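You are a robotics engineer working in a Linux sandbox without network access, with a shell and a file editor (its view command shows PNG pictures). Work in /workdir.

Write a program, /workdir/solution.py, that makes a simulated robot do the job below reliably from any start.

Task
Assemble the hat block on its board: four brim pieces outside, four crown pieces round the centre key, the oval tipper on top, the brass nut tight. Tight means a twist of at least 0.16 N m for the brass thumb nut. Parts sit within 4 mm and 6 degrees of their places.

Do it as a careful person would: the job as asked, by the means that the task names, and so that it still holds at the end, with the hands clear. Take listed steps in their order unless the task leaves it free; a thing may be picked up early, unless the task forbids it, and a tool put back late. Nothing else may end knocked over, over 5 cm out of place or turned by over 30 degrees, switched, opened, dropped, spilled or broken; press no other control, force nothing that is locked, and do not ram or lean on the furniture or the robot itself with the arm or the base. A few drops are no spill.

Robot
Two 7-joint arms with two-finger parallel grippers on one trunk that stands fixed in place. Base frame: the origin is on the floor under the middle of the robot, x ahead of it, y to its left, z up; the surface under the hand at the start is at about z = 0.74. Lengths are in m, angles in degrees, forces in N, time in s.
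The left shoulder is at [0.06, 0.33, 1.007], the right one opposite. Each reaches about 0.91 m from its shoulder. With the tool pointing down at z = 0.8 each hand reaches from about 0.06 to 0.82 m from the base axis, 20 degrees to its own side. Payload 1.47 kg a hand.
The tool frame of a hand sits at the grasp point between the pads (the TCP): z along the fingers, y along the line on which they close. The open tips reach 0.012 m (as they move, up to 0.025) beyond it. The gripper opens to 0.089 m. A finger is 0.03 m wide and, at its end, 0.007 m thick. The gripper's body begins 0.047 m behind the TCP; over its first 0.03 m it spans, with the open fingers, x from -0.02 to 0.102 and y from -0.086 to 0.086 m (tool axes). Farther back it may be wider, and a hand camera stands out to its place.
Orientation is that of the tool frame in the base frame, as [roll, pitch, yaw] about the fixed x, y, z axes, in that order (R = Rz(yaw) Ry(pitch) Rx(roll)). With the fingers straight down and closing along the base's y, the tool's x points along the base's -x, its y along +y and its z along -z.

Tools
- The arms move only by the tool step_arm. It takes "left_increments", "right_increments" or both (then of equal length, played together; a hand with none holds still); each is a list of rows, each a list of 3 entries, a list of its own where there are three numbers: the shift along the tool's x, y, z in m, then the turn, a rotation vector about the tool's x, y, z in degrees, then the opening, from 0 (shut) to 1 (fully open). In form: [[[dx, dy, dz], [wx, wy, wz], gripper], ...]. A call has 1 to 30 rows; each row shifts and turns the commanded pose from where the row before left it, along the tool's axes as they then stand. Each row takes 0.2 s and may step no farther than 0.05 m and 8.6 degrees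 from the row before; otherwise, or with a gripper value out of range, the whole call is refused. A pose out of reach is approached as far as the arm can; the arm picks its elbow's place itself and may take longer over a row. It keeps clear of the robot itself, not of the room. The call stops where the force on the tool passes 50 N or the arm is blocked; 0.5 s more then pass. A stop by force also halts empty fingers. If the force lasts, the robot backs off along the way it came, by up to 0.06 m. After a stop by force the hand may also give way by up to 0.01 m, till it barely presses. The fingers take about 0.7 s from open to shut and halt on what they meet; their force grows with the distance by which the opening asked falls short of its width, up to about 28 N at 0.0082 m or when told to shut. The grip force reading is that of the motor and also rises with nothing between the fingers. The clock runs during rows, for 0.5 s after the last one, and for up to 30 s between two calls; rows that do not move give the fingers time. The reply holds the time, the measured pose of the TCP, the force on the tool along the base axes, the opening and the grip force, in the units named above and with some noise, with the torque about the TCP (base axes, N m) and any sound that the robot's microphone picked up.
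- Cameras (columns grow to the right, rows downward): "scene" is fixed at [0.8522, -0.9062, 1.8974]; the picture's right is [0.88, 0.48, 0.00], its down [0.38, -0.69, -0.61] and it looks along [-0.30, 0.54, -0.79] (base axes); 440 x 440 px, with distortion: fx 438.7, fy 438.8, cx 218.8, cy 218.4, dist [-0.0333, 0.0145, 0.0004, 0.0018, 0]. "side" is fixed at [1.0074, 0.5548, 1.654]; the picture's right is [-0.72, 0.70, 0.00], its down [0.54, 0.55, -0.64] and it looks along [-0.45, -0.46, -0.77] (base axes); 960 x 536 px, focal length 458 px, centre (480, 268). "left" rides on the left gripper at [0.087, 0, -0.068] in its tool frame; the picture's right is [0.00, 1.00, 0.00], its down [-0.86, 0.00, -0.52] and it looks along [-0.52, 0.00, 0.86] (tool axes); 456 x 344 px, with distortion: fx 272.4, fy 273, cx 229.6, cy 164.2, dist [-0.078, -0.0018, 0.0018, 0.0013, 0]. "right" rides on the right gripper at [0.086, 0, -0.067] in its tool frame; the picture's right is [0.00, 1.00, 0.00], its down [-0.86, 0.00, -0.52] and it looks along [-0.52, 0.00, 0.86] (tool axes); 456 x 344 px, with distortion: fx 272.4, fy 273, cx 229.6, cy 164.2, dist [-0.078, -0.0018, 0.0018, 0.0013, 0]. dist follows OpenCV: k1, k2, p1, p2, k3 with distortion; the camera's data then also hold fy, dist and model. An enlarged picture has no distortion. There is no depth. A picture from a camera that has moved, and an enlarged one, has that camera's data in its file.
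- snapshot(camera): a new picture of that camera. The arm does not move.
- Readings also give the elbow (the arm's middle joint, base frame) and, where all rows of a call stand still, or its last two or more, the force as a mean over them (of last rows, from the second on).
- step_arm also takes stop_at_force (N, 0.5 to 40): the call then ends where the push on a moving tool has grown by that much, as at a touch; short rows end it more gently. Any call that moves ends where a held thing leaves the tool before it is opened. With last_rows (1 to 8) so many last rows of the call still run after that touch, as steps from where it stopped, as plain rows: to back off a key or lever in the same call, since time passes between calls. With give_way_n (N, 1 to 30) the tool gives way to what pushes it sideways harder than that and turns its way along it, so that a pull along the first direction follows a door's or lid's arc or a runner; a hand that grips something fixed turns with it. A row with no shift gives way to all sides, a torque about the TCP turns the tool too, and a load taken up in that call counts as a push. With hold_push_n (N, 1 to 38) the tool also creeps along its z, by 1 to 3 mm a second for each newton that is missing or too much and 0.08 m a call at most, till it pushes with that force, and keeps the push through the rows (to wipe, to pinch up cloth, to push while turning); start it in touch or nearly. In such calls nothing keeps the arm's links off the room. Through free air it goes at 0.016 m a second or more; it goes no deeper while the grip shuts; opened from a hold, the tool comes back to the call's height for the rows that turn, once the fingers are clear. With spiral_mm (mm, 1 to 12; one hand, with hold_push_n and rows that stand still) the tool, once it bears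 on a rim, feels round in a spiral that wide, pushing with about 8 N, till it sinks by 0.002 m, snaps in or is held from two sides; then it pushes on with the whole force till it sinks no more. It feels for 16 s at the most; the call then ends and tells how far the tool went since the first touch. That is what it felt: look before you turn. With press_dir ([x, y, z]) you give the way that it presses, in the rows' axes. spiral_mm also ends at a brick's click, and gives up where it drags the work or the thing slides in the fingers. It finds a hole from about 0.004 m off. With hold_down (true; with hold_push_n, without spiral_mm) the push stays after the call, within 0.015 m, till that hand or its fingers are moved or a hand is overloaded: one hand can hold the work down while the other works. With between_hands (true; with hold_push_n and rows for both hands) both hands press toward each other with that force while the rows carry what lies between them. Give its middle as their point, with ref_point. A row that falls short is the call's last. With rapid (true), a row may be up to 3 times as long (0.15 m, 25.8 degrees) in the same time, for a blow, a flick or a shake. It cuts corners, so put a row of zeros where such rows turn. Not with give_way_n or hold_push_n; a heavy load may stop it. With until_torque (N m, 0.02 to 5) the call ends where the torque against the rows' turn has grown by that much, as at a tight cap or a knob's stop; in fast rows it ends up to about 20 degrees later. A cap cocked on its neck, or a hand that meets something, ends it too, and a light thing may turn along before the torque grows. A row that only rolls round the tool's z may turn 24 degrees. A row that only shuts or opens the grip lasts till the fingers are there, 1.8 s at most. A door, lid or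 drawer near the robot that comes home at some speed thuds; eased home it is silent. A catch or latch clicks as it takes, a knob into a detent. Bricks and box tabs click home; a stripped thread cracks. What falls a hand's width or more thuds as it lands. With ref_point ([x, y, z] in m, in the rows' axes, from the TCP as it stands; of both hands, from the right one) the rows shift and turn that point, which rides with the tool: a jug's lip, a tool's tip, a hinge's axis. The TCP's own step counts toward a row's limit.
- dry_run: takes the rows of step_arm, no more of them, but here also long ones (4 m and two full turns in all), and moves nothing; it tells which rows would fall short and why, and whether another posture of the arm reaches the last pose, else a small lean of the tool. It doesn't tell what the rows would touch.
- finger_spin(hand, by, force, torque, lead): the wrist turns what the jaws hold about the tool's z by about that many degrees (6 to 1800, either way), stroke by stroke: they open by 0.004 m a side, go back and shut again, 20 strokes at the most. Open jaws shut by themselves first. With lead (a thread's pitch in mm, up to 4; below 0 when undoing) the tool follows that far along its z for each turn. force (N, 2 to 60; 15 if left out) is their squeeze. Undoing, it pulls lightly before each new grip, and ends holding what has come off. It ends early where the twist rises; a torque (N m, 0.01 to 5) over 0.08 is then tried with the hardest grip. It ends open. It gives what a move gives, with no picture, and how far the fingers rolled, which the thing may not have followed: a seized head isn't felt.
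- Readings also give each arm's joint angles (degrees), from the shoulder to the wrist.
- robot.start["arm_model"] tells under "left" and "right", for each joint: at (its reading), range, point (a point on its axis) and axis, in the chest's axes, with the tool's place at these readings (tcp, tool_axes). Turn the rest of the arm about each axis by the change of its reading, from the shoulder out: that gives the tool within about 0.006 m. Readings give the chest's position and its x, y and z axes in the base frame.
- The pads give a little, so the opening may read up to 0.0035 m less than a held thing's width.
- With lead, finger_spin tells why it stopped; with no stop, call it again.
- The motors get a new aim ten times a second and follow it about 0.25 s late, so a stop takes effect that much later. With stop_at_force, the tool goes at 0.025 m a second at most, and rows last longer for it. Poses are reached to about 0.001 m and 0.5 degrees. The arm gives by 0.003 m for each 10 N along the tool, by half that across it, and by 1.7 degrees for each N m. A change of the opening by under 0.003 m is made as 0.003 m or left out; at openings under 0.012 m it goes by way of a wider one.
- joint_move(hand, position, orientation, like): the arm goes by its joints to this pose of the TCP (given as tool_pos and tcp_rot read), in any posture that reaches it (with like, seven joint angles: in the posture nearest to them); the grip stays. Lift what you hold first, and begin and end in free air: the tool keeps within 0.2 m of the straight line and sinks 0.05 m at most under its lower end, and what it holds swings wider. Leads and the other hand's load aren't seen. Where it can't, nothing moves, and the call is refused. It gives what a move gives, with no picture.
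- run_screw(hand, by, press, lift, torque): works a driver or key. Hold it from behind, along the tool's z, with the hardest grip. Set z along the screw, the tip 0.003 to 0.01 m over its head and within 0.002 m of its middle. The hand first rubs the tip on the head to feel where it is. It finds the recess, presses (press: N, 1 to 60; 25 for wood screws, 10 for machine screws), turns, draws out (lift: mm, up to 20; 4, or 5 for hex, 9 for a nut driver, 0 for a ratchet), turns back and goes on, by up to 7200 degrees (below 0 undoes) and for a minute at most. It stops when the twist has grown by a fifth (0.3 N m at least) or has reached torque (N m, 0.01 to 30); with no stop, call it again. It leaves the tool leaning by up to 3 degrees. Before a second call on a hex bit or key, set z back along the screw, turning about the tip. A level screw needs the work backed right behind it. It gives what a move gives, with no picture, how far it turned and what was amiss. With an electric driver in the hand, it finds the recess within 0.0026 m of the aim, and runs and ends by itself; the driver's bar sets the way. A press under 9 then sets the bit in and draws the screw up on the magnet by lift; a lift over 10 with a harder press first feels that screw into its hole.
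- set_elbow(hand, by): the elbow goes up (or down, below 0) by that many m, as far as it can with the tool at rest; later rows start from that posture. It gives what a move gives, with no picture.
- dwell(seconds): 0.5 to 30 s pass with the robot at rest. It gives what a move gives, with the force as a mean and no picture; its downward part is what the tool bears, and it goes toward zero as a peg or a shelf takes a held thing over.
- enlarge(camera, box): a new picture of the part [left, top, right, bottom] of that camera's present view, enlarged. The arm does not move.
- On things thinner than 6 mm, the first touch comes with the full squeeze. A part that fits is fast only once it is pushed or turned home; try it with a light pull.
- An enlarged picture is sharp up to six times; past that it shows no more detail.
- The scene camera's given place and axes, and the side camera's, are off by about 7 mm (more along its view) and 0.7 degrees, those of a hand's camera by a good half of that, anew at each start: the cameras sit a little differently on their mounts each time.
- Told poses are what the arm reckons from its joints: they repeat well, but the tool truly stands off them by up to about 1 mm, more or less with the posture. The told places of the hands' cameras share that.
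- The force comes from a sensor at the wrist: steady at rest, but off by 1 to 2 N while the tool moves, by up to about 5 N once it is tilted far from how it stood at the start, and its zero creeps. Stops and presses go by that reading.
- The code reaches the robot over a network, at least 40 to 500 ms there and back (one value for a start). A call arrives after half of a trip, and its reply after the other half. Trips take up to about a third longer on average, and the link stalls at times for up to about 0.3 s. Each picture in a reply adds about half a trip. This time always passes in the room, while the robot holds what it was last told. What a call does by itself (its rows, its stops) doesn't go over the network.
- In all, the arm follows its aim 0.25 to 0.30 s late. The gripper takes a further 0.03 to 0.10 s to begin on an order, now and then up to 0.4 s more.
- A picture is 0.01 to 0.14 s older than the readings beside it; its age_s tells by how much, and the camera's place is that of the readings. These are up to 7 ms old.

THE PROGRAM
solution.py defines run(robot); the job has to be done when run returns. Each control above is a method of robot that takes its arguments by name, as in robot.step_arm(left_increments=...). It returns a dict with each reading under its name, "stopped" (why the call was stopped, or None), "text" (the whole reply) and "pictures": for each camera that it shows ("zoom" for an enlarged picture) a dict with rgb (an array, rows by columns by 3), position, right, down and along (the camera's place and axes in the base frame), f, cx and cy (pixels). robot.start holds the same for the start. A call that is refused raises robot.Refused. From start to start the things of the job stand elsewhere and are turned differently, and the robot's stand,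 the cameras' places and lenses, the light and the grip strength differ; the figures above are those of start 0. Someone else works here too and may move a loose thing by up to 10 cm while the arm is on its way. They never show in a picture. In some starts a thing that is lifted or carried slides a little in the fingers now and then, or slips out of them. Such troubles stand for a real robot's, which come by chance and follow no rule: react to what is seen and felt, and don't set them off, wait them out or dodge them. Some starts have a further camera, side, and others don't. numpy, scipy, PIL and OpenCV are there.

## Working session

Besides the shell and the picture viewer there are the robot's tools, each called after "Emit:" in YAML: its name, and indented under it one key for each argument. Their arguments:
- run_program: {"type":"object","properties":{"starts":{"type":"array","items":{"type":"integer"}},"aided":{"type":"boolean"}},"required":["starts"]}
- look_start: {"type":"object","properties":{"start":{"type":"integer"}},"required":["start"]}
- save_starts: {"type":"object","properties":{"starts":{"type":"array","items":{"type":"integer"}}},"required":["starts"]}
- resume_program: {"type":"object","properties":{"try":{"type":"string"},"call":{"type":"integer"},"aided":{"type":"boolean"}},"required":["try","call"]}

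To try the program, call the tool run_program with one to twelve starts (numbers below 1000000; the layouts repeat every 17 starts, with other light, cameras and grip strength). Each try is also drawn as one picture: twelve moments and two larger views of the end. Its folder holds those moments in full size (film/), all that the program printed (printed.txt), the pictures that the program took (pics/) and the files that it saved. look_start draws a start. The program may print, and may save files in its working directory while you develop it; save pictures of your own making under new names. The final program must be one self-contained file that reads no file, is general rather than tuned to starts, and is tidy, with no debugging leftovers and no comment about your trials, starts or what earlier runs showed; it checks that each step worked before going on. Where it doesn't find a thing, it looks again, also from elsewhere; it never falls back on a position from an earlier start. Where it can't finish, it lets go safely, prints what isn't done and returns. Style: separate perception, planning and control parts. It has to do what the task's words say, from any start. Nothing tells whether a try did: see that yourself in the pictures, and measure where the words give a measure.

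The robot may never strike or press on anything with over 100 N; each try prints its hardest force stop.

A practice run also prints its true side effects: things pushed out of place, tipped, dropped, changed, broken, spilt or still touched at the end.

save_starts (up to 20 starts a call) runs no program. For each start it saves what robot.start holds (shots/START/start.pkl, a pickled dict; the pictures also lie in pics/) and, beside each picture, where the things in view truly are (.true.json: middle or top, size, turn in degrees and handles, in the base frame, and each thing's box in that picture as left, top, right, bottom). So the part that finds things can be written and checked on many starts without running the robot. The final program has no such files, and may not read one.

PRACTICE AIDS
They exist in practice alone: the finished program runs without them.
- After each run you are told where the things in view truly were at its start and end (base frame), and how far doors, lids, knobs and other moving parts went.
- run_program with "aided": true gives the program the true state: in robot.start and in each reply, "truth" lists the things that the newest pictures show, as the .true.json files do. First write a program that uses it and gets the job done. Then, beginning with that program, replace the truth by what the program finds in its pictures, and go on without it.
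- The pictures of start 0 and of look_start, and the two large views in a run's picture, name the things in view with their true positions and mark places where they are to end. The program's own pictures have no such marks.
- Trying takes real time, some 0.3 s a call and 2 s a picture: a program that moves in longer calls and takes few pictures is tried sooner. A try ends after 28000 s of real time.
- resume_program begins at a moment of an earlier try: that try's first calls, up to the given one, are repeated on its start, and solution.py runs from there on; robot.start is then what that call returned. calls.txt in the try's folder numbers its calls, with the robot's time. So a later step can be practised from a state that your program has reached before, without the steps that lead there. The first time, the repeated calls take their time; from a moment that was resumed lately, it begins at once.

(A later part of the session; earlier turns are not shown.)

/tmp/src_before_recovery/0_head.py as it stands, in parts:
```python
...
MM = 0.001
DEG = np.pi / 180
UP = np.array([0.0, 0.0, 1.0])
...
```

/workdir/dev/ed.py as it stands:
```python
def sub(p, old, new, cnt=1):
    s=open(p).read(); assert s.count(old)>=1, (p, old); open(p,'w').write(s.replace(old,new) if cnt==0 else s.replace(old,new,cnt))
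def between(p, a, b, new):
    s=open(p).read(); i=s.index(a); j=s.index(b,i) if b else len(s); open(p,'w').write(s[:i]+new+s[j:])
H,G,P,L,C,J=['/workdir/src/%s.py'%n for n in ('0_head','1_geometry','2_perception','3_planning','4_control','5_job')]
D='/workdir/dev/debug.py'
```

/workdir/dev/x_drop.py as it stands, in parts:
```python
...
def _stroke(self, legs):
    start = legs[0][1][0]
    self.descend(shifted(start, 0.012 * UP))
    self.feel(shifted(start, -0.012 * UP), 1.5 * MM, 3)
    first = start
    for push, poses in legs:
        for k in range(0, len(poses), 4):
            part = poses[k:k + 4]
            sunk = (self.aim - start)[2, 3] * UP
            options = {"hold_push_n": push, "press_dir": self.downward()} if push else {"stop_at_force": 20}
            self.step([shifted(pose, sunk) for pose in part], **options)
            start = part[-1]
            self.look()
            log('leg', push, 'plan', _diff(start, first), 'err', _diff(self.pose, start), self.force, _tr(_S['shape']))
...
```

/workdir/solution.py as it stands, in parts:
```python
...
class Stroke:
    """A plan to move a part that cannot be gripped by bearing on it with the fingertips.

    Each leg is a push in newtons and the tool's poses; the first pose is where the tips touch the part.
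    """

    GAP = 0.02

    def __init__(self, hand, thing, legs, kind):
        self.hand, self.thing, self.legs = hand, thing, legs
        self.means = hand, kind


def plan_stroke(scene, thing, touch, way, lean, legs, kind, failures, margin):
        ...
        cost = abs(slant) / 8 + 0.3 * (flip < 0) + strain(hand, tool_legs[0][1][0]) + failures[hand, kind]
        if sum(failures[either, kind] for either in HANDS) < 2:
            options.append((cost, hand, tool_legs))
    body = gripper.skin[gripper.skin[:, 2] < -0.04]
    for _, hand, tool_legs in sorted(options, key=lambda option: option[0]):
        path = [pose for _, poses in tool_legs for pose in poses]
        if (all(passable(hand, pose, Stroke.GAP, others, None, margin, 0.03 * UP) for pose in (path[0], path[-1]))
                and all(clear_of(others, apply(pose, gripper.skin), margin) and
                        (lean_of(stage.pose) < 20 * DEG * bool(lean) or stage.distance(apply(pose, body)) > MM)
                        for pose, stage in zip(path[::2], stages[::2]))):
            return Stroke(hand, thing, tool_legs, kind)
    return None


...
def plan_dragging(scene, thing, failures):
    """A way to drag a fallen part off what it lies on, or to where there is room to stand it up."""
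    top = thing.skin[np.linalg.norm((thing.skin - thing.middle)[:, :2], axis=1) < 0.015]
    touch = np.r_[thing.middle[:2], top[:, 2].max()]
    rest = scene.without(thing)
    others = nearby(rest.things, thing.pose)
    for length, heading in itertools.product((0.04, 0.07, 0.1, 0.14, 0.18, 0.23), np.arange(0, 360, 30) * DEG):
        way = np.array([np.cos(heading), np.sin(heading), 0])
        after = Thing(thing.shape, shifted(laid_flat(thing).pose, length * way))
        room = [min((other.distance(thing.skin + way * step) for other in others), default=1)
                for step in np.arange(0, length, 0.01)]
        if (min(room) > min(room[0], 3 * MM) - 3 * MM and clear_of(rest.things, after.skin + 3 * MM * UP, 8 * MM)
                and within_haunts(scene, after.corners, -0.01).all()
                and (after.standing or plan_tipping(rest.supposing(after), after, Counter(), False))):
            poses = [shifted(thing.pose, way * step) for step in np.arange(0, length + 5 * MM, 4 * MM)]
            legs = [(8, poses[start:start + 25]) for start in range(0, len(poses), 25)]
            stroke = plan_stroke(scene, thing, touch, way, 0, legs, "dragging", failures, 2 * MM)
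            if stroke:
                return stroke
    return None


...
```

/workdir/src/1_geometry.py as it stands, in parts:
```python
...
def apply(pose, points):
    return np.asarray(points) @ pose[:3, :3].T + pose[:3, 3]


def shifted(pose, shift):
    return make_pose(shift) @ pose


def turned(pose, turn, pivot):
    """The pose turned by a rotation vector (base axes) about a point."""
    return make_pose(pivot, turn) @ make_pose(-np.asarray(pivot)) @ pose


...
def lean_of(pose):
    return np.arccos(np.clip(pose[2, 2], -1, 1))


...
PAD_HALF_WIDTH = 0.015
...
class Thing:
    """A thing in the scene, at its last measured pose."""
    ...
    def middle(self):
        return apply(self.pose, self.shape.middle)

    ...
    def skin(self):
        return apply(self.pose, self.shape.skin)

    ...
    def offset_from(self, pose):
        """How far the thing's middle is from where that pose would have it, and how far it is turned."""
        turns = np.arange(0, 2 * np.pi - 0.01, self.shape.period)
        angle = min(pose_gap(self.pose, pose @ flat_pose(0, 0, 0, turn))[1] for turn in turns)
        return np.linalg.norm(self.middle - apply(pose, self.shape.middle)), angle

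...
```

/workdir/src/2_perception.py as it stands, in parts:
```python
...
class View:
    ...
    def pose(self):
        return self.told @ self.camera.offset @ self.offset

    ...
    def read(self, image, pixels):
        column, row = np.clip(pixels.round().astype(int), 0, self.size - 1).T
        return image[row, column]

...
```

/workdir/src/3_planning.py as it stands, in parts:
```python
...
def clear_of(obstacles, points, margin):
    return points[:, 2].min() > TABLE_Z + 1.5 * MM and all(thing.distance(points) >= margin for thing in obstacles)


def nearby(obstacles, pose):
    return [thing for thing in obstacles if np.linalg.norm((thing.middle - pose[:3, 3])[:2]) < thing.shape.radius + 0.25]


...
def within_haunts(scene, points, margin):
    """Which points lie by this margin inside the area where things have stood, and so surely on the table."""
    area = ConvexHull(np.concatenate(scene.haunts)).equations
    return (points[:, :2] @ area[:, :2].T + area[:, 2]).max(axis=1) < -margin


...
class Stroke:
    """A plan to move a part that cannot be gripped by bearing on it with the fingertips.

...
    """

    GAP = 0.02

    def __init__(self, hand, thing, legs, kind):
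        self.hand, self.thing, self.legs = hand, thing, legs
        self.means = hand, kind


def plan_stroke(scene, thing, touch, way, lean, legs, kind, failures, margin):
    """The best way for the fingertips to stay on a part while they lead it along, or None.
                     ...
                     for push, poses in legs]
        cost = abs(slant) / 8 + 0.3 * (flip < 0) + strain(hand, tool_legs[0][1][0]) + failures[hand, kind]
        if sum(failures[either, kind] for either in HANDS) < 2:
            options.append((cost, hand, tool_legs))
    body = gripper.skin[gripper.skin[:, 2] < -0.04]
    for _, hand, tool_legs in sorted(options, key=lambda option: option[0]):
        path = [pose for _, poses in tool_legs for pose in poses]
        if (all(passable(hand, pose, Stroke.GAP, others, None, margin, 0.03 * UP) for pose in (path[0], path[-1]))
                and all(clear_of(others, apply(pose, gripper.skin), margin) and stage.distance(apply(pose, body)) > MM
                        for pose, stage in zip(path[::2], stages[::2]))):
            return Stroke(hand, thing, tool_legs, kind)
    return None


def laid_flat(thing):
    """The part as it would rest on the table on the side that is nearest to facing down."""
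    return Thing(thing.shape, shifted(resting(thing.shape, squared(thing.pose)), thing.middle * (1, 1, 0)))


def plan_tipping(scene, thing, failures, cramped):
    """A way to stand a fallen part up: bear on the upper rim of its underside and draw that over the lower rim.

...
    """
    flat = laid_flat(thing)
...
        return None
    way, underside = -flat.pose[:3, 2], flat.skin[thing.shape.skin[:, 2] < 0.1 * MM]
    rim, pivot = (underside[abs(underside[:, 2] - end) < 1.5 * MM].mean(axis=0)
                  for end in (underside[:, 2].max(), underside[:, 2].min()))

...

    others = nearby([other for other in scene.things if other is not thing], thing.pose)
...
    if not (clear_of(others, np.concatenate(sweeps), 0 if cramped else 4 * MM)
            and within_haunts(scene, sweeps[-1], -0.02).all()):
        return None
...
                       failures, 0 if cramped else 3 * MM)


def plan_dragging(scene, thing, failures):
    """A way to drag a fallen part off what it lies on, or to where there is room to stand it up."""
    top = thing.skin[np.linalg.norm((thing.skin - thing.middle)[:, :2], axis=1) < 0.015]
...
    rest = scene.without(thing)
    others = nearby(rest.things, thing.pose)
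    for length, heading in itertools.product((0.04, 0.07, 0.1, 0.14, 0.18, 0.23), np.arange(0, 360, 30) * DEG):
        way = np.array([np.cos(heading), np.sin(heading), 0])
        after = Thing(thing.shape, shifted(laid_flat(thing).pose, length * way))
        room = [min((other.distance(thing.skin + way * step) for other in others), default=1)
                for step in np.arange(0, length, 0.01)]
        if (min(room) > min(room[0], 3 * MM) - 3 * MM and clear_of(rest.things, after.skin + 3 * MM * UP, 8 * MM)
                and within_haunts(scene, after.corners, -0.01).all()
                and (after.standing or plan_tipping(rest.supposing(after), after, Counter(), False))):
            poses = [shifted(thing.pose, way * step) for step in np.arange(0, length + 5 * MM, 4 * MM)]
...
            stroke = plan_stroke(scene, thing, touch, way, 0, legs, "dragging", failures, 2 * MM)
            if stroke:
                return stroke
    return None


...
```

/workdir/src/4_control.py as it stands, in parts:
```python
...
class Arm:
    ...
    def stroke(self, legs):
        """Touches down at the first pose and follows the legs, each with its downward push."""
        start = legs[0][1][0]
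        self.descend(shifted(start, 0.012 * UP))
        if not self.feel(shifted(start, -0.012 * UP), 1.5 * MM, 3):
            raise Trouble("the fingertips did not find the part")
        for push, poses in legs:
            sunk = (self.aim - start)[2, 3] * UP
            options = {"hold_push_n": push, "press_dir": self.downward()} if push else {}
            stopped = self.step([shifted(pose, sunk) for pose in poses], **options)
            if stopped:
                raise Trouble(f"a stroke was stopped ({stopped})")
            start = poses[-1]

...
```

```bash
cd /workdir; python3 - <<'EOF'
exec(open('/workdir/dev/ed.py').read())
sub(L,"""and
                        (lean_of(stage.pose) < 20 * DEG * bool(lean) or stage.distance(apply(pose, body)) > MM)
""","""and stage.distance(apply(pose, body)) > MM
""")
between(L,'def plan_tipping(','def plan_dragging(','''def plan_tipping(scene, thing, failures, cramped):
    """A way to stand a fallen part up: bear on the upper rim of its underside and draw that over the lower rim.

    The fingertips aim below the rim, so that the arm's give makes them press: hard at first, for the
    friction, and lightly once the part is well up and its lower rim slides in under it.
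    """
    flat = laid_flat(thing)
    distance, angle = thing.offset_from(flat.pose)
    if abs(lean_of(flat.pose) - np.pi / 2) > DEG or distance > 7 * MM or angle > 25 * DEG:
        return None
    way, underside = -flat.pose[:3, 2], flat.skin[thing.shape.skin[:, 2] < 0.1 * MM]
    rim, pivot = (underside[abs(underside[:, 2] - end) < 1.5 * MM].mean(axis=0)
                  for end in (underside[:, 2].max(), underside[:, 2].min()))

    def tipped(degrees, depth, slide):
        return shifted(turned(flat.pose, np.cross(UP, way) * degrees * DEG, pivot), -(depth * UP + slide * way) * MM)

    others = nearby([other for other in scene.things if other is not thing], thing.pose)
    sweeps = [Thing(thing.shape, tipped(degrees, -3, degrees / 10)).skin for degrees in (35, 60, 90)]
    if not (clear_of(others, np.concatenate(sweeps), 0 if cramped else 4 * MM)
            and within_haunts(scene, sweeps[-1], -0.02).all()):
        return None
    over = [tipped(*stage) for stage in zip((0, 0, 0, 5, 10, 16, 22, 30, 38, 49, 60, 76, 80),
                                            (0, 7, 14, 14, 14, 13, 12, 8, 5, 3, 2, 1, 9),
                                            (0, 0, 0, 0, 0, 0, 0, 0, 1, 2, 4, 6, 6))]
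    away = [tipped(80, 4, -1), tipped(80, 0, -9)]
    return plan_stroke(scene, thing, (rim - 10 * MM * way, rim), way, 5 * DEG, [(0, over), (0, away)], "tipping",
                       failures, 0 if cramped else 3 * MM)


''')
sub(L,"""    touch = np.r_[thing.middle[:2], top[:, 2].max()]
""","""    summit = np.r_[thing.middle[:2], top[:, 2].max()]
""")
sub(L,"""            legs = [(8, poses[start:start + 25]) for start in range(0, len(poses), 25)]
""","""            legs = [(15, poses[start:start + 25]) for start in range(0, len(poses), 25)]
            touch = summit + np.outer((-1, 1), PAD_HALF_WIDTH * way)
""")
sub(C,"""if push else {"stop_at_force": 20}""","""if push else {}""")
sub(L,"""    Each leg is a push in newtons and the tool's poses; the first pose is where the tips touch the part.""",
"""    Each leg is a push to be kept up, in newtons, and the tool's poses; the first is where the tips touch the part.""")
EOF
cat dev/x_drop.py; cat dev/t9.py; sed -n 1,400p src/2_perception.py
```

```text
def _tr(shape): return [(t['centre'], t['yaw'], t.get('tilt')) for t in _S['truth'] if _NAMES.get(t['name']) is shape and t.get('tilt')]
def _stroke(self, legs):
    start = legs[0][1][0]
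    self.descend(shifted(start, 0.012 * UP))
    self.feel(shifted(start, -0.012 * UP), 1.5 * MM, 3)
    first = start
    for push, poses in legs:
        for k in range(0, len(poses), 4):
            part = poses[k:k + 4]
            sunk = (self.aim - start)[2, 3] * UP
            options = {"hold_push_n": push, "press_dir": self.downward()} if push else {"stop_at_force": 20}
            self.step([shifted(pose, sunk) for pose in part], **options)
            start = part[-1]
            self.look()
            log('leg', push, 'plan', _diff(start, first), 'err', _diff(self.pose, start), self.force, _tr(_S['shape']))
if _FINE: Arm.stroke = _stroke
def _work(self):
    self.get_bearings()
    sc = self.scene
    rnd = np.random.default_rng(int(sc.board.pose[0, 3] * 1e6) % 1000)
    for shape in _X:
        _S['shape'] = shape
        try:
            move = next(filter(None, (plan_shift(sc, t, Counter(), False) for t in sc.loose if t.shape is shape and t.standing)), None)
            if not move: log('DROP no move', shape.name); continue
            arm = self.arm = self.rig.arms[move.hand]; _S['grip'] = move.grip.pose
            self.take(move)
            goal = move.goal @ inverse(arm.load.pose)
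            arm.travel(goal)
            a = rnd.uniform(0, 2 * np.pi)
            if _TILT:
                arm.glide(shifted(arm.aim, -0.1 * UP))
                arm.glide(turned(arm.aim, np.array([np.cos(a), np.sin(a), 0]) * _TILT * DEG, arm.aim[:3, 3]))
            arm.load = None; arm.opening = min(1, (arm.gap + 0.02) / FULL_GAP)
            arm.step([shifted(arm.aim, np.array([np.cos(a), np.sin(a), 0]) * 0.015 * k * (not _TILT)) for k in (1, 2, 3)])
            arm.step([arm.aim] * 3)
        except Trouble as t: log('DROP trouble', t)
        self.failures.clear(); troubled = True
        for k in range(4):
            try:
                if troubled: self.take_stock()
                troubled = False
                down = [t for t in sc.loose if not t.standing]
                log('DROP', shape.name, k, 'down', [(t.shape.name, '%.0f' % (lean_of(t.pose) / DEG)) for t in down], 'missing', [s.name for s in sc.missing()], 'TRUTH', _tr(shape))
                if not down: break
                t0 = time.process_time()
                move = next(filter(None, itertools.chain(*(direct_moves(sc, down[:1], self.failures, c) for c in (False, True)))), None)
                if not move: log('DROP no way'); sc.loose = [t for t in sc.loose if t.standing]; raise Impasse('no way')
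                log('PLAN', _move(move), 'cpu %.1f' % (time.process_time() - t0)); _dump(self)
                self.arm = self.rig.arms[move.hand]; self.failures[move.means] += 1
                if isinstance(move, Stroke): self.nudge(move)
                else:
                    _S['grip'] = move.grip.pose; self.take(move); self.put_down(move.goal); troubled = True
            except Trouble as t: troubled = True; log('DROP trouble', t)
Job.work = _work
Job.finish = lambda self: None
import sys, pickle, time
exec(open('/workdir/dev/lib.py').read())
SH = {s.name: s for s in (BOARD, HAT, *PARTS)}
def state(path):
    d = pickle.load(open(path, 'rb')); sc = Scene(); un = lambda L: [Thing(SH[n], p) for n, p in L]
    sc.board = Thing(BOARD, d['board']); sc.mounted, sc.loose, sc.bystanders, sc.haunts = un(d['mounted']), un(d['loose']), un(d['by']), d['haunts']
    return sc
def mv(m):
    if m is None: return 'None'
    if isinstance(m, Stroke): return 'STROKE %s %s %s slant %.0f to %s' % (m.thing.shape.name, *m.means, slant_of(m.legs[0][1][0]) / DEG, m.legs[-1][1][-1][:3, 3].round(3))
    return '%s %s c%.1f slant %.0f %s lean %.0f->%.0f' % (m.thing.shape.name, m.hand, m.grip.cost, slant_of(m.thing.pose @ m.grip.pose) / DEG, m.goal[:2, 3].round(2), lean_of(m.thing.pose) / DEG, lean_of(m.goal) / DEG)
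if __name__ == '__main__':
  for p in sys.argv[1:]:
    sc = state(p)
    for t in [t for t in sc.loose if not t.standing]:
        t0 = time.time()
        print(p[-22:], t.shape.name, t.middle.round(2), '|', mv(plan_tipping(sc, t, Counter(), False)), '|', mv(plan_shift(sc, t, Counter(), False)), '|', mv(plan_dragging(sc, t, Counter())), '%.1f' % (time.time() - t0))


# ======================================================================================
# Perception
# ======================================================================================

HELD_SURE, LOOSE_SURE, FALLEN_SURE, SEATED_SURE = 0.82, 0.45, 0.56, 0.68
GOLDEN = {"wood", "brass"}


class Camera:
    """What has been learnt about a camera: how it sits on its mount, and the table's tint in it."""

    def __init__(self):
        self.offset = np.eye(4)
        self.tint = None


class View:
    """A picture, the place that it was taken from, and convex clouds of points that block its sight."""

    def __init__(self, camera, picture, screens=()):
        axes = np.array([picture["right"], picture["down"], picture["along"]]).T
        self.camera, self.rgb, self.screens = camera, picture["rgb"], screens
        self.told = make_pose(picture["position"], Rotation.from_matrix(axes).as_rotvec())
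        self.offset = np.eye(4)
        self.focal = np.array([picture["f"], picture.get("fy", picture["f"])])
        self.centre = np.array([picture["cx"], picture["cy"]])
        self.lens = np.array(picture.get("dist", np.zeros(5)))
        self.size = np.array(self.rgb.shape[1::-1])
        self.tone = cv2.GaussianBlur(np.sqrt(self.rgb.astype(np.float32) + 12), (0, 0), 0.8)

    @property
    def pose(self):
        return self.told @ self.camera.offset @ self.offset

    def project(self, points):
        local = apply(inverse(self.pose), points)
        flat = np.clip(local[:, :2] / np.maximum(local[:, 2:], 1e-4), -1.4, 1.4)
        x, y = flat.T
        k1, k2, p1, p2 = self.lens[:4]
        square = x * x + y * y
        skew = np.c_[2 * p1 * x * y + p2 * (square + 2 * x * x), p1 * (square + 2 * y * y) + 2 * p2 * x * y]
        return (flat * (1 + k1 * square + k2 * square ** 2)[:, None] + skew) * self.focal + self.centre

    def cover(self, clouds):
        """The mask of the pixels that convex clouds of points cover."""
        mask = np.zeros(self.rgb.shape[:2], np.uint8)
        for cloud in clouds:
            cv2.fillConvexPoly(mask, cv2.convexHull(self.project(cloud).round().astype(np.int32)), 1)
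        return mask

    def boxes_round(self, points, tiles):
        """Parts of the picture, tiles by tiles, that hold the points; none if they would be hardly smaller."""
        pixels = self.project(points)
        low, high = np.maximum(pixels.min(axis=0) - 15, 0), np.minimum(pixels.max(axis=0) + 15, self.size)
        extent = (high - low) / tiles
        size = np.clip((extent / self.size).max(), 0.25, 1) * self.size
        if extent.min() < 20 or size[0] > 0.75 * self.size[0]:
            return []
        middles = low + (np.array(list(np.ndindex(tiles, tiles))) + 0.5) * extent
        corners = np.clip(middles - size / 2, 0, self.size - size)
        return np.c_[corners, corners + size].astype(int).tolist()

    def read(self, image, pixels):
        column, row = np.clip(pixels.round().astype(int), 0, self.size - 1).T
        return image[row, column]

    @cached_property
    def clear(self):
        """The mask of the pixels away from the picture's border and from what blocks its sight."""
        margin = cv2.getStructuringElement(cv2.MORPH_ELLIPSE, (2 * int(self.focal[0] * 0.025) + 1,) * 2)
        mask = 1 - cv2.dilate(self.cover(self.screens), margin)
        mask[:4], mask[-4:], mask[:, :4], mask[:, -4:] = 0, 0, 0, 0
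        return mask > 0

    @cached_property
    def tints(self):
        """Redness, yellowness and brightness of each pixel, on logarithmic scales."""
        red, green, blue = np.log(cv2.GaussianBlur(self.rgb.astype(np.float32), (0, 0), 1.1) + 4).transpose(2, 0, 1)
        return np.dstack([red - green, green - blue, green])

    @cached_property
    def colours(self):
        """A mask for each kind of surface, judged against the table's own tint."""
        red, yellow, light = (self.tints - self.camera.tint).transpose(2, 0, 1)
        lit = light > -2.0
        golden = lit & (yellow > 0.11) & (yellow > 0.85 * red)
        masks = {"red": lit & (red > 0.17) & (yellow > -0.1) & (yellow <= 0.85 * red),
                 "wood": golden & (red > 0.05), "brass": golden,
                 "purple": (red > 0.2) & (yellow < -0.22)}
        plain = ~np.any(list(masks.values()), axis=0)
        masks["dark"] = plain & (cv2.GaussianBlur(red + yellow + 0.15 * light, (0, 0), 2) < -0.095)
        masks["table"] = plain & ~masks["dark"]
        masks["glare"] = plain & (light > 0.1)
        return masks


def table_tint(views):
    """The usual tint of the bright, nearly grey pixels where these views show the table."""
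    spots = np.mgrid[0.25:0.85:0.005, -0.55:0.55:0.005, TABLE_Z:TABLE_Z + 1].reshape(3, -1).T
    tints = []
    for view in views:
        pixels = view.project(spots)
        tints.append(view.read(view.tints, pixels[view.read(view.clear, pixels)]))
    tints = np.concatenate(tints)
    grey = tints[np.linalg.norm(tints[:, :2] - np.median(tints[:, :2], axis=0), axis=1) < 0.12]
    return np.median(grey[grey[:, 2] >= np.percentile(grey[:, 2], 35)], axis=0)


class Contour:
    """Points on the edges that a thing should show in a view, and the picture's edges near them."""

    STEP = 0.5

    def __init__(self, view, thing, others, reach, spacing=5):
        self.view, self.thing = view, thing
        points, tangents = self._sample(spacing)
        pixels = view.project(points)
        shown = np.flatnonzero(view.read(view.clear, pixels))
        shown = shown[~self._hidden(points[shown], others)]
        self.points, self.pixels = points[shown], pixels[shown]
        slopes = np.stack([view.project(self.points + 1e-5 * axis) - self.pixels for axis in np.eye(3)], 2) / 1e-5
        self.along = unit(np.einsum("nij,nj->ni", slopes, tangents[shown]))
        self.across = self.along[:, ::-1] * (1, -1)
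        self.gradient = np.einsum("ni,nij->nj", self.across, slopes)
        self.scale = np.linalg.norm(self.gradient, axis=1)
        self.reach = np.maximum(2.0, reach * self.scale)
        span = int(min(self.reach.max(initial=2), 90)) + 1
        self.offsets = np.arange(-span, span + self.STEP, self.STEP)
        self.strength = self._profiles() if len(shown) else np.zeros((0, len(self.offsets)))

    def _sample(self, spacing):
        shape, pose = self.thing.shape, self.thing.pose
        start, end, first, second = shape.edges.transpose(1, 0, 2)
        sight = unit(apply(inverse(pose), self.view.pose[:3, 3]) - start)
        facing = np.c_[(first * sight).sum(axis=1), (second * sight).sum(axis=1)]
        front = facing > 0
        outline = shape.convex & (front[:, 0] != front[:, 1])
        chosen = outline | (shape.creased & (facing > 0.08).all(axis=1))
        start, end = apply(pose, start[chosen]), apply(pose, end[chosen])
        lengths = np.minimum(np.linalg.norm(self.view.project(end) - self.view.project(start), axis=1), 100)
        run = np.r_[0, np.cumsum(lengths)]
        marks = np.arange(spacing / 2, run[-1], spacing)
        index = np.searchsorted(run, marks) - 1
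        tangents = (end - start)[index]
        return start[index] + tangents * ((marks - run[index]) / lengths[index])[:, None], tangents

    def _hidden(self, points, others):
        eye = self.view.pose[:3, 3]
        hidden = np.zeros(len(points), bool) if self.thing.shape is BOARD else self.thing.hides(points, eye, -MM)
        for other in others:
            if other is not self.thing:
                hidden |= other.hides(points, eye, 0.2 * MM)
        return hidden

    def _profiles(self):
        """The contrast across the edge at each offset from where the model has it."""
        steps = np.r_[self.offsets[0] - self.STEP, self.offsets, self.offsets[-1] + self.STEP]
        lines = self.pixels[:, None] + steps[:, None] * self.across[:, None]
        tones = sum(cv2.remap(self.view.tone, (lines + side * self.along[:, None]).astype(np.float32), None,
                              cv2.INTER_LINEAR, borderMode=cv2.BORDER_REPLICATE) for side in (-2, 0, 2)) / 3
        return np.linalg.norm(tones[:, 2:] - tones[:, :-2], axis=2)

    def matches(self):
        """For each point the offset of the likeliest edge in pixels, and how clear that edge is."""
        before, here, after = self.strength[:, :-2], self.strength[:, 1:-1], self.strength[:, 2:]
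        nearness = np.exp(-2 * (self.offsets[1:-1] / self.reach[:, None]) ** 2)
        peaks = (here >= before) & (here > after) & (here > 0.12) & (nearness > 0.1)
        best = (peaks * np.minimum(here, 1) ** 0.7 * nearness).argmax(axis=1)
        pick = np.arange(len(best)), best
        bend = np.minimum(before[pick] - 2 * here[pick] + after[pick], -1e-9)
        offsets = self.offsets[1:-1][best] + peaks[pick] * self.STEP * (before[pick] - after[pick]) / (2 * bend)
        return offsets, peaks[pick] * np.minimum(here[pick] / 0.4, 1)

    def support(self):
        """For each point, how well a clear edge lies right on it."""
        offsets, clarity = self.matches()
        return clarity * np.exp(-0.5 * (offsets / np.maximum(0.7, 0.5 * MM * self.scale)) ** 2)

    def rates(self, frame):
        """How fast the points cross their edges as the thing shifts and turns in a frame's axes."""
        moments = np.cross(self.points - frame[:3, 3], self.gradient)
        return np.c_[self.gradient @ frame[:3, :3], moments @ frame[:3, :3]]


class Freedom:
    """Lets a fit move things together; spread is what is expected of each shift (mm) and turn (degrees)."""

    def __init__(self, members, frame, spread):
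        self.members, self.frame = members, frame
        self.spread = np.maximum(spread, 1e-4) * np.repeat([MM, DEG], 3)
        self.moved = np.zeros(6)

    def rates(self, contour):
        return contour.rates(self.frame) if contour.thing in self.members else None

    def move(self, step):
        change = self.frame @ make_pose(step[:3], step[3:]) @ inverse(self.frame)
        for thing in self.members:
            thing.pose = trued(change @ thing.pose)
        self.frame = shifted(self.frame, self.frame[:3, :3] @ step[:3])


class CameraFreedom(Freedom):
    """Lets a fit move a camera on its mount, or the camera of a single view."""

    def __init__(self, owner, spread):
        super().__init__([owner], None, spread)

    def rates(self, contour):
        view = contour.view
        return -contour.rates(view.pose) if self.members[0] in (view, view.camera) else None

    def move(self, step):
        self.members[0].offset = self.members[0].offset @ make_pose(step[:3], step[3:])


def sliding(things, shift=20, turn=15):
    """The freedom of things that stand on a level surface and move as one."""
    return Freedom(things, make_pose(things[0].middle), (shift, shift, 0, 0, 0, turn))


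def contours_of(views, things, others, reach, spacing=5):
    contours = [Contour(view, thing, others, reach, spacing) for view in views for thing in things
                if in_sight(view, thing)]
    return [contour for contour in contours if len(contour.points)]


def in_sight(view, thing):
    pixels = view.project(thing.corners)
    return (pixels.max(axis=0) > 0).all() and (pixels.min(axis=0) < view.size).all()


def sweep(views, things, others, freedom, axes, spans, counts):
    """Tries a grid of moves along some of a freedom's axes and makes the one that meets most edges."""
    ticks = [np.linspace(-span, span, count) for span, count in zip(spans, counts)]
    moves = np.stack(np.meshgrid(*ticks), -1).reshape(-1, len(axes))
    levers = np.where(np.array(axes) < 3, 1, max(thing.shape.radius for thing in things))
    reach = np.linalg.norm(spans * levers)
    blur = (np.array(spans) * levers / (np.array(counts) - 1)).max()
    scores = np.zeros(len(moves))
    for contour in contours_of(views, things, others, reach, spacing=9):
        width = max(blur * np.median(contour.scale) / contour.STEP, 0.5)
        strength = gaussian_filter1d(np.tanh(contour.strength / 0.7), width, axis=1)
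        shifts = freedom.rates(contour)[:, axes] @ moves.T
        index = np.clip((shifts - contour.offsets[0]) / contour.STEP + 0.5, 0, len(contour.offsets) - 1)
        scores += np.take_along_axis(strength, index.astype(int), axis=1).sum(axis=0)
    step = np.zeros(6)
    step[list(axes)] = moves[np.argmax((scores + 1) * (1 - 0.02 * ((moves / spans) ** 2).sum(axis=1)))]
    freedom.move(step)
    freedom.moved += step


def fit(views, things, others, freedoms, reaches):
    """Moves things and cameras until the things' edges lie on those in the pictures.

    Edges are looked for within each of the reaches (mm) in turn. Returns the covariance of the moves.
    """
    stiffness = np.concatenate([freedom.spread for freedom in freedoms]) ** -2.0
    system = np.diag(stiffness)
    for reach in reaches:
        contours = contours_of(views, things, others, reach * MM)
        if not contours:
            break
        rates = np.concatenate([
            np.hstack([np.zeros((len(contour.points), 6)) if block is None else block
                       for block in (freedom.rates(contour) for freedom in freedoms)])
            for contour in contours])
        offsets, clarity = np.hstack([contour.matches() for contour in contours])
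        width = np.concatenate([contour.reach for contour in contours])
        moved = np.concatenate([freedom.moved for freedom in freedoms])
        step = np.zeros(len(moved))
        for tolerance in (0.6, 0.5, 0.4, 0.35, 0.3, 0.3):
            misses = (offsets - rates @ step) / (tolerance * width)
            weights = clarity / (1 + misses ** 2) ** 2 / (0.5 * width) ** 2
            system = rates.T @ (rates * weights[:, None]) + np.diag(stiffness)
            step = np.linalg.solve(system, rates.T @ (weights * offsets) - stiffness * moved)
        for freedom, part in zip(freedoms, step.reshape(-1, 6)):
            freedom.move(part)
            freedom.moved += part
    return np.linalg.inv(system)


def agreement(views, thing, others):
    """The share of a thing's edges that the views confirm, and how many points that rests on."""
    supports = [contour.support() for contour in contours_of(views, [thing], others, 1 * MM)]
    supports = np.concatenate(supports + [[]])
    return supports.sum() / max(len(supports), 1), len(supports)


def colour_share(views, thing, others):
    """The share of the thing's place in the views that has its colour; glare counts half."""
    hits = total = 0
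    for view in views:
        points = thing.skin[::len(thing.shape.skin) // 300 + 1]
        points += 2 * MM * unit(thing.middle - points)
        shown = view.read(view.clear, view.project(points))
        for other in others:
            if other is not thing and other.shape is not BOARD and shown.any():
                shown &= ~other.hides(points, view.pose[:3, 3], 0)
        pixels = view.project(points[shown])
        hits += view.read(view.colours[thing.shape.colour], pixels).sum() + view.read(view.colours["glare"], pixels).sum() / 2
        total += shown.sum()
    return hits / max(total, 1)


class TableMap:
    """The table as seen from above, put together from several views."""

    CELL = 3 * MM
    WORK_AREA = 0.67

    def __init__(self, views, low=(0.08, -0.8), high=(1.1, 0.8)):
        self.views = views
        self.cells = np.mgrid[low[0]:high[0]:self.CELL, low[1]:high[1]:self.CELL].transpose(1, 2, 0)
        self.pixels = {}

    def _seen_at(self, height):
        if height not in self.pixels:
            spots = np.c_[self.cells.reshape(-1, 2), np.full(self.cells.size // 2, TABLE_Z + height)]
            self.pixels[height] = [view.project(spots).astype(np.float32) for view in self.views]
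        return self.pixels[height]

    def layer(self, colours, heights, known=()):
        """The share of views that show these colours at all the heights over each cell, and where any looks."""
        hits = looks = np.zeros(self.cells.size // 2)
        for number, view in enumerate(self.views):
            mask = np.any([view.colours[colour] for colour in colours], axis=0)
            taken = view.cover(apply(thing.pose, cloud) for thing in known for cloud in thing.shape.corners)
            clear = view.clear & (cv2.dilate(taken, np.ones((5, 5), np.uint8)) == 0)
            pixels = [self._seen_at(height)[number] for height in heights]
            seen = np.all([view.read(clear, at) for at in pixels], axis=0)
            hits = hits + (seen & np.all([view.read(mask, at) for at in pixels], axis=0))
            looks = looks + seen
        size = self.cells.shape[:2]
        return (hits / np.maximum(looks, 1)).reshape(size).astype(np.float32), (looks > 0).reshape(size)

    def candidates(self, shape, known=(), most=8):
        """Likely poses, best first, of a shape that stands upright on the table."""
        top, period = shape.high[2], shape.period
        heights = {BOARD: (0.018,), HAT: (0.012,)}.get(shape, (0.003, round(0.45 * top, 2), round(0.8 * top, 2)))
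        colours = ("dark", "red", "wood") if shape is BOARD else (shape.colour,)
        layer, seen = self.layer(colours, heights, known)
        around = 1 - self.layer(("table",), heights, known)[0] * seen if shape is BOARD else layer
        half = int(np.linalg.norm(shape.vertices[:, :2], axis=1).max() / self.CELL) + 6
        spots = np.mgrid[-half:half + 1, -half:half + 1].reshape(2, -1).T * self.CELL
        inside = np.all([shape.distance(np.c_[spots, np.full(len(spots), height)]) < 0
                         for height in heights], axis=0).reshape(2 * half + 1, -1).astype(np.float32)
        rim = cv2.dilate(inside, cv2.getStructuringElement(cv2.MORPH_ELLIPSE, (9, 9))) - inside
        found = []
        for yaw in np.arange(0, period - 0.01, 10 * DEG):
            spin = cv2.getRotationMatrix2D((half, half), yaw / DEG, 1)
            body, border = (cv2.warpAffine(mask / mask.sum(), spin, mask.shape) for mask in (inside, rim))
            score = cv2.filter2D(layer, -1, body) - 0.7 * cv2.filter2D(around, -1, border)
            peaks = np.argwhere((score > 0.25) & (score >= cv2.dilate(score, np.ones((15, 15), np.uint8))))
            found += [(score[i, j], *self.cells[i, j], yaw) for i, j in peaks if abs(self.cells[i, j, 1]) < self.WORK_AREA]
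        kept = []
        for score, x, y, yaw in sorted(found, reverse=True):
            alike = (np.hypot(x - a, y - b) < 0.035 and abs(wrap((yaw - c) * 2 * np.pi / period)) * period
                     < 2 * np.pi * 50 * DEG for _, a, b, c in kept)
            if len(kept) < most and not any(alike):
                kept.append((score, x, y, yaw))
        return [(score, flat_pose(x, y, TABLE_Z, yaw)) for score, x, y, yaw in kept]


class Traces:
    """What the views show of things of one colour that are not among the known ones."""

    FOR, AGAINST = 1.0, -1.5
    CELL, HALF = 4 * MM, 45

    def __init__(self, views, colour, known):
        self.views, self.known, self.witnesses = views, known, []
        alike = [thing for thing in known if thing.shape.colour == colour or {thing.shape.colour, colour} == GOLDEN]
        for view in views:
            explained = view.cover(apply(thing.pose, cloud) for thing in alike for cloud in thing.shape.corners)
            marks = np.where(view.colours[colour], self.FOR * (cv2.dilate(explained, np.ones((3, 3))) == 0),
                             self.AGAINST * ~view.colours["glare"]) * view.clear
            depth = np.full(marks.shape, 9, np.float32)
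            for thing in known:
                column, row = np.clip(view.project(thing.skin).round().astype(int), 0, view.size - 1).T
                np.minimum.at(depth, (row, column), np.linalg.norm(thing.skin - view.pose[:3, 3], axis=1))
            self.witnesses.append((view, marks.astype(np.float32), cv2.erode(depth, np.ones((5, 5)))))

    def votes(self, points):
        """For each point and view, whether the view speaks for or against a thing there, or cannot tell."""
        votes = np.zeros((len(points), len(self.witnesses)), np.float32)
        for column, (view, marks, depth) in zip(votes.T, self.witnesses):
            pixels = view.project(points)
            in_front = np.linalg.norm(points - view.pose[:3, 3], axis=1) < view.read(depth, pixels) + 0.01
            column[:] = view.read(marks, pixels) * in_front
        return votes

    @cached_property
    def spots(self):
        """The middles of the largest patches on which the views agree."""
        grid = np.mgrid[0.15:0.95:0.008, -0.62:0.64:0.008, TABLE_Z + 0.008:TABLE_Z + 0.13:0.012]
        points = grid.reshape(3, -1).T
        votes = self.votes(points)
```

```bash
cd /workdir; sed -n 400,800p src/2_perception.py
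```

```text
        votes = self.votes(points)
        likely = votes.sum(axis=1) / ((votes != 0).sum(axis=1) + 1) > 0.55
        density, spots = uniform_filter(likely.reshape(grid.shape[1:]).astype(float), (7, 7, 3)).ravel(), []
        while len(spots) < 3 and (density * likely).max() > 0.1:
            near = np.linalg.norm((points - points[np.argmax(density * likely)])[:, :2], axis=1) < 0.13
            spots.append(points[near & likely].mean(axis=0))
            likely &= ~near
        return spots

    def _taken(self, points):
        """Which points lie within the table or a known thing."""
        taken = points[:, 2] < TABLE_Z - 2 * MM
        for thing in self.known:
            local = apply(inverse(thing.pose), points)
            near = np.flatnonzero(((local > thing.shape.low) & (local < thing.shape.high)).all(axis=1))
            taken[near] |= thing.shape.distance(local[near]) < -(9 if thing.shape in (BOARD, HAT) else 2) * MM
        return taken

    def candidates(self, shape, spot, climbers=400, most=10):
        """Things of a shape that best fill the traces round a spot, found by climbing from many random poses."""
        size, random = (2 * self.HALF, 2 * self.HALF, 60), np.random.default_rng(0)
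        low = np.r_[spot[:2] - self.HALF * self.CELL, TABLE_Z - 0.03]
        cells = low + np.indices(size).reshape(3, -1).T * self.CELL
        votes, taken = self.votes(cells), self._taken(cells)
        seeds = cells[(votes.sum(axis=1) / ((votes != 0).sum(axis=1) + 1) > 0.55) & ~taken]
        if not len(seeds):
            return []
        best = np.argsort(-(votes > 0).sum(axis=0))[:7]
        eyes = np.array([self.witnesses[index][0].pose[:3, 3] for index in best])
        votes = np.where(taken[:, None], 3 * self.AGAINST, votes[:, best]) / ((cells[:, None] - eyes) ** 2).sum(axis=2)
        points, normals = shape.facets(200)

        def rate(middles, turns):
            axes = turns.as_matrix()
            index = np.round(((points - shape.middle) @ axes.transpose(0, 2, 1) + middles[:, None] - low) / self.CELL)
            index = np.ravel_multi_index(index.astype(int).transpose(2, 0, 1), size, mode="clip")
            facing = abs(normals @ (unit(eyes - middles[:, None]) @ axes).transpose(0, 2, 1))
            return (votes[index] * facing).mean(axis=(1, 2))

        middles, turns = random.choice(seeds, climbers), random.normal(size=(climbers, 4))
        scores = rate(middles, Rotation.from_quat(turns))
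        for stride in np.geomspace(0.02, 0.001, 200):
            shifts, spins = random.normal(size=(2, climbers, 3)) * stride * random.random((2, climbers, 1))
            trial = middles + shifts, Rotation.from_rotvec(spins * 2 / shape.radius) * Rotation.from_quat(turns)
            marks = rate(*trial)
            better = marks > scores
            middles[better], turns[better], scores[better] = trial[0][better], trial[1].as_quat()[better], marks[better]
        kept = []
        for index in np.argsort(-scores)[:climbers // 2]:
            pose = make_pose(middles[index], Rotation.from_quat(turns[index]).as_rotvec()) @ make_pose(-shape.middle)
            distinct = all((np.array(thing.offset_from(pose)) > (0.015, 25 * DEG)).any() for thing in kept)
            if scores[index] > 0 and len(kept) < most and distinct:
                kept.append(Thing(shape, pose))
        return kept


def wobbles(views, shift=0.2, turn=0.03):
    """Each view's own small error of place, which comes from the arm's posture."""
    return [CameraFreedom(view, (shift,) * 3 + (turn,) * 3) for view in views]


def overlaps(thing, others):
    cores = apply(thing.pose, [corners.mean(axis=0) for corners in thing.shape.corners])
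    points = np.r_[thing.skin[::5], cores]
    return any(other is not thing and other.distance(points) < -6 * MM for other in others)


def guess_things(views, shapes):
    """Rough poses of upright things from their colours alone."""
    table, found = TableMap(views), []
    for shape in dict.fromkeys(shapes):
        wanted = shapes.count(shape)
        for score, pose in table.candidates(shape):
            thing = Thing(shape, pose)
            if wanted and score > 0.5 and not overlaps(thing, found):
                found.append(thing)
                wanted -= 1
    return found


def sureness(views, thing, others):
    """How well the views bear out a thing's pose, 0 to 1; None where they hardly show its place."""
    share, points = agreement(views, thing, others)
    if points < 12:
        return None
    usual_edges, usual_colour = {BOARD: (0.65, 0.5), NUT: (0.75, 0.75)}.get(thing.shape, (1, 0.75))
    return min(1, share / usual_edges) * min(1, colour_share(views, thing, others) / usual_colour)


def settle(views, group, others, span=8 * MM, turn=10 * DEG):
    """Fits things that stand on a level surface, as one body, to the views from a pose nearby."""
    freedom = sliding(group, turn=15 if group[0].shape.period > 1 else 0)
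    count = 2 * int(span / (1.6 * MM)) + 1
    sweep(views, group, others, freedom, (0, 1, 5), (span, span, turn), (count, count, 11))
    fit(views, group, others, [freedom], (2.5, 1.5, 1))


def home_in(views, thing, others):
    """Fits a thing from a rough pose, casting wider while the fit is only middling. Returns its sureness."""
    settle(views, [thing], others)
    best, pose = sureness(views, thing, others) or 0, thing.pose
    for _ in range(2 if 0.2 < best < 0.8 else 0):
        settle(views, [thing], others, 22 * MM, 12 * DEG)
        settle(views, [thing], others, 5 * MM, 5 * DEG)
        sure = sureness(views, thing, others) or 0
        if sure < best + 0.03:
            break
        best, pose = sure, thing.pose
    thing.pose = pose
    return best


SEARCH_ORDER = ((BOARD, HAT, LONG_BRIM, LONG_CROWN), (SHORT_BRIM, SHORT_CROWN, KEY), (TIPPER, NUT))


def find_standing(views, shapes, known):
    """Looks for upright things of these shapes on the table, large ones first, other than the known ones."""
    table, wanted, found = TableMap(views), list(shapes), []
    for group in SEARCH_ORDER:
        others, trials = [*known, *found], []
        for shape in (shape for shape in group if shape in wanted):
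            for score, pose in table.candidates(shape, others, most=14 if shape is SHORT_CROWN else 7):
                thing = Thing(shape, pose)
                if score > 0.4 and not overlaps(thing, others):
                    sure = 1 if shape is HAT else home_in(views, thing, others)
                    if sure > 0.5:
                        trials.append((score * sure, thing))
        for _, thing in sorted(trials, key=lambda trial: -trial[0]):
            if thing.shape in wanted and not overlaps(thing, found):
                found.append(thing)
                wanted.remove(thing.shape)
    return found


def fit_freely(views, thing, others):
    """Fits a thing that may lie any way up. Returns its sureness, less what makes that pose unlikely."""
    fit(views, [thing], others, [Freedom([thing], make_pose(thing.middle), (8,) * 6)], (6, 4, 3, 2, 1.5, 1))
    sunk = max(0, -2 * MM - thing.raised)
    return (sureness(views, thing, others) or 0) - sunk / 0.03 - 0.2 * (lean_of(thing.pose) > 125 * DEG)


def find_anyhow(traces, shape, guesses):
    """The likeliest thing of this shape in the traces, however it lies, and its sureness."""
    views, known, random = traces.views, traces.known, np.random.default_rng(0)
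    trials = [(fit_freely(views, thing, known), thing) for thing in (Thing(shape, pose) for pose in guesses)]
    for spot in traces.spots:
        if not any(sure > 0.8 for sure, _ in trials):
            trials += [(fit_freely(views, thing, known), thing) for thing in traces.candidates(shape, spot)]
    for _ in range(3):
        trials = sorted(trials, key=lambda trial: -trial[0])[:4]
        for _, thing in [trial for trial in trials if trial[0] > 0.3] * 3:
            shift, turn = random.normal(size=(2, 3)) * [[4 * MM], [7 * DEG]]
            variant = Thing(shape, shifted(turned(thing.pose, turn, thing.middle), shift))
            trials.append((fit_freely(views, variant, known), variant))
    return max(trials, key=lambda trial: trial[0], default=(0, None))


def calibrate(views, things, reaches):
    """Finds how the cameras sit on their mounts from several views of the same things."""
    sharp = [thing for thing in things if thing.shape is not HAT]
    mounts = [CameraFreedom(camera, (5, 5, 6, 0.5, 0.5, 0.5)) for camera in {view.camera for view in views}]
    fit(views, sharp, things, mounts + [sliding([thing]) for thing in sharp] + wobbles(views), reaches)


def support(views, things, others):
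    """The share of the things' edges that the views confirm, or None where they show too few."""
    marks = [agreement(views, thing, others) for thing in things]
    points = sum(count for _, count in marks)
    return sum(share * count for share, count in marks) / points if points > 25 else None


def best_fit(views, things, others, trials, enough):
    """Runs fits from the things' present poses, the likeliest first; a later one must be clearly better."""
    starts = [thing.pose for thing in things]
    best, poses = 0.0, starts
    for trial in trials:
        for thing, pose in zip(things, starts):
            thing.pose = pose
        trial()
        share = support(views, things, others) or 0
        if share > best + 0.04:
            best, poses = share, [thing.pose for thing in things]
        if best > enough:
            break
    for thing, pose in zip(things, poses):
        thing.pose = pose


REACHES = (3, 2, 1.2, 0.8)


def measure_held(views, held, tool, others):
    """Fits a thing between the pads, where it may have slid or swung. Returns how sure that is."""
    play = 3
    if held.shape in FLAT_SIDED:
        normals = np.r_[held.pose[:3, :3].T, -held.pose[:3, :3].T]
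        held.pose = turned(held.pose, np.cross(normals[np.argmax(normals @ tool[:3, 1])], tool[:3, 1]), tool[:3, 3])
        play = 0.05

    def unmoved():
        fit(views, [held], others, [Freedom([held], tool, (0.5, 1, 2, play, 2, play))], REACHES)

    def slid(slide, swing):
        held.pose = shifted(turned(held.pose, tool[:3, 1] * swing * DEG, tool[:3, 3]), tool[:3, 2] * slide * MM)
        freedom = Freedom([held], tool, (6, 1.5, 6, play, 8, play))
        sweep(views, [held], others, freedom, (0, 2, 4, 5), (6 * MM, 4 * MM, 4 * DEG, 1.5 * play * DEG), (9, 7, 7, 5))
        fit(views, [held], others, [freedom], (4, *REACHES))

    near = itertools.product((0, 6, 12), (0, 6, -6))
    best_fit(views, [held], others, [unmoved, *(partial(slid, *start) for start in near)], enough=0.88)
    if (sureness(views, held, others) or 0) < HELD_SURE:
        far = itertools.product((0, 7, -7, 14, 21), (0, 7, -7, 14, -14, 22, -22, 32, -32, 42, -42))
        best_fit(views, [held], others, [unmoved, *(partial(slid, *start) for start in far)], enough=0.88)
    return sureness(views, held, others) or 0


class Scene:
    """What is known of the things: the board with the parts on it, the loose parts and the hat."""

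    def __init__(self):
        self.board, self.mounted, self.loose, self.bystanders = None, [], [], []
        self.haunts, self.hints = [], []

    @property
    def assembly(self):
        return [self.board, *self.mounted] if self.board else []

    @property
    def things(self):
        return self.assembly + self.loose + self.bystanders

    def missing(self, held=()):
        shapes = [BOARD, HAT, *PARTS]
        for thing in (*self.things, *held):
            shapes.remove(thing.shape)
        return shapes

    def on_board(self, shape):
        return next((thing for thing in self.mounted if thing.shape is shape), None)

    def forget(self, thing):
        self.loose, self.mounted = ([other for other in group if other is not thing] for group in (self.loose, self.mounted))

    def without(self, thing):
        rest = copy.copy(self)
        rest.forget(thing)
        return rest

    def supposing(self, thing):
        more = copy.copy(self)
        more.loose = [*self.loose, thing]
        return more

    def add(self, things):
        for thing in things:
            if thing.shape is BOARD:
                self.board = thing
            else:
                (self.bystanders if thing.shape is HAT else self.loose).append(thing)
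            if thing.standing:
                self.haunts.append(thing.corners[:, :2])

    def seats(self, shape):
        """The poses at which a part of this shape belongs on the board."""
        turns = np.arange(0, 2 * np.pi, np.pi / 4 if shape is NUT else np.pi)
        return [self.board.pose @ flat_pose(0, 0, 0, turn) @ make_pose(shape.seat) for turn in turns]

    def free_seats(self, shape):
        taken = [thing for thing in self.mounted if thing.shape is shape]
        return [seat for seat in self.seats(shape) if all(thing.offset_from(seat)[0] > 0.03 for thing in taken)]

    def sits_well(self, thing, shift=3 * MM, turn=4 * DEG):
        """Whether a part is at a seat for its shape. The nut may be anywhere on its thread."""
        seats = self.seats(thing.shape)
        if thing.shape is NUT:
            height = np.clip(thing.pose[2, 3] - seats[0][2, 3], 0, THREAD_START * MM)
            seats, turn = [shifted(seats[0], height * UP)], 3 * turn
        return any((np.array(thing.offset_from(seat)) < (shift, turn)).all() for seat in seats)

    def move_assembly(self, pose):
        change = pose @ inverse(self.board.pose)
        for thing in self.assembly:
            thing.pose = trued(change @ thing.pose)

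    def assembly_sureness(self, views, held=()):
        return support(views, self.assembly, [*self.things, *held])

    def measure_assembly(self, views, held=(), span=5 * MM, turn=0.05, shaken=()):
        """Fits the board and the parts on it, of which some may have been shaken, to the views.

        Returns whether they are where expected.
        """
        others, before = [*self.things, *held], [thing.pose for thing in self.assembly]
        self.move_assembly(flat_pose(*self.board.pose[:2, 3], TABLE_Z, yaw_of(self.board.pose)))

        def play(thing):
            return (0.2, 0.1) if thing not in shaken else (0.5, 2) if thing.shape in ON_SPINDLE else (3, 2)

        def refine(turn):
            together = Freedom(self.assembly, self.board.pose, (3, 3, 0.5, 0.05, 0.05, turn))
            singly = [sliding([thing], *play(thing)) for thing in self.mounted]
            fit(views, self.assembly, others, [together, *singly], REACHES if shaken else REACHES[1:])

        def unturned():
            sweep(views, self.assembly, others, sliding(self.assembly), (0, 1), (span, span), (13, 13))
            refine(turn)

        def moved():
            settle(views, self.assembly, others, span, turn=span / 0.1)
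            refine(3)

        best_fit(views, self.assembly, others, [unturned, moved], enough=0.7)
        if (self.assembly_sureness(views, held) or 0) > 0.38:
            return True
        for thing, pose in zip(self.assembly, before):
            thing.pose = pose
        return False

    def measure_part(self, views, thing, spread=2.0):
        """Fits a part that may have slid a little. Returns how sure its pose is, or None if the views don't tell."""
        before, others = thing.pose, self.things
        unmoved = partial(fit, views, [thing], others, [sliding([thing], spread, spread)], REACHES)
        best_fit(views, [thing], others, [unmoved, partial(settle, views, [thing], others)], enough=0.92)
        sure = sureness(views, thing, others)
        if sure is None or sure < LOOSE_SURE:
            thing.pose = before
        return sure

    def measure_nut(self, views):
        """How far the nut on the spindle is above its seat, or None if it is not seen there."""
        nut = self.on_board(NUT)
        freedom = Freedom([nut], nut.pose, (0.5, 0.5, 8, 0, 0, 0))
        sweep(views, [nut], self.things, freedom, (2,), (9 * MM,), (19,))
        together = Freedom(self.assembly, self.board.pose, (1, 1, 1, 0, 0, 0))
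        fit(views, self.assembly, self.things, [together, freedom], REACHES[1:])
        if (sureness(views, nut, self.things) or 0) < LOOSE_SURE:
            return None
        return nut.pose[2, 3] - self.seats(NUT)[0][2, 3]

    def refind_assembly(self, views):
        """Looks for the board, with what is on it, anywhere in the views."""
        before = self.board.pose
        for _, pose in TableMap(views).candidates(BOARD, most=4):
            turn = wrap(2 * (yaw_of(pose) - yaw_of(before))) / 2
            for yaw in (0, turn, turn - 10 * DEG, turn + 10 * DEG):
                self.move_assembly(flat_pose(*pose[:3, 3], yaw_of(before) + yaw))
                if self.measure_assembly(views, span=12 * MM, turn=3):
                    return True
        self.move_assembly(before)
        return False

    def find_fallen(self, views, shape, guesses):
        """Looks for a part that may lie in any way and anywhere, also in its seat."""
        traces = Traces(views, shape.colour, self.things)
        next_due = self.board and len(self.mounted) >= PARTS.index(shape)
        sure, thing = find_anyhow(traces, shape, guesses + (self.free_seats(shape)[:2] if next_due else []))
        seated = thing and self.board and self.sits_well(thing)
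        if sure < (SEATED_SURE if seated else FALLEN_SURE):
            self.hints += traces.spots
            return
        upright = flat_pose(*thing.pose[:3, 3], yaw_of(thing.pose))
        if seated:
            thing.pose = upright if shape is NUT else shifted(upright, (self.seats(shape)[0] - upright)[2, 3] * UP)
            self.mounted.append(thing)
            return
        if thing.standing:
            thing.pose = shifted(upright, (TABLE_Z - upright[2, 3]) * UP)
            settle(views, [thing], self.things, 3 * MM, 3 * DEG)
        self.add([thing])

    def update(self, views, held=()):
        """Brings all that the views show up to date. Returns whether the board's place is known."""
        board_known = self.board is None or self.assembly_sureness(views) is None
        board_known = board_known or self.measure_assembly(views, turn=1) or self.refind_assembly(views)
        for thing in self.loose:
            sure = self.measure_part(views, thing)
            if sure is not None and sure < (0.35 if thing.standing else FALLEN_SURE):
                self.forget(thing)
        found = find_standing(views, self.missing(held), self.things)
        doubtful = [thing for thing in found
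                    if thing.shape in PARTS and (sureness(views, thing, self.things + found) or 0) < 0.72]
        self.add(thing for thing in found if thing not in doubtful)
        self.hints = []
        for shape in (shape for group in SEARCH_ORDER for shape in group if shape in PARTS):
            for _ in range(self.missing(held).count(shape)):
                self.find_fallen(views, shape, [thing.pose for thing in doubtful if thing.shape is shape
                                                and not overlaps(thing, self.loose)])
        return board_known and self.board is not None
```

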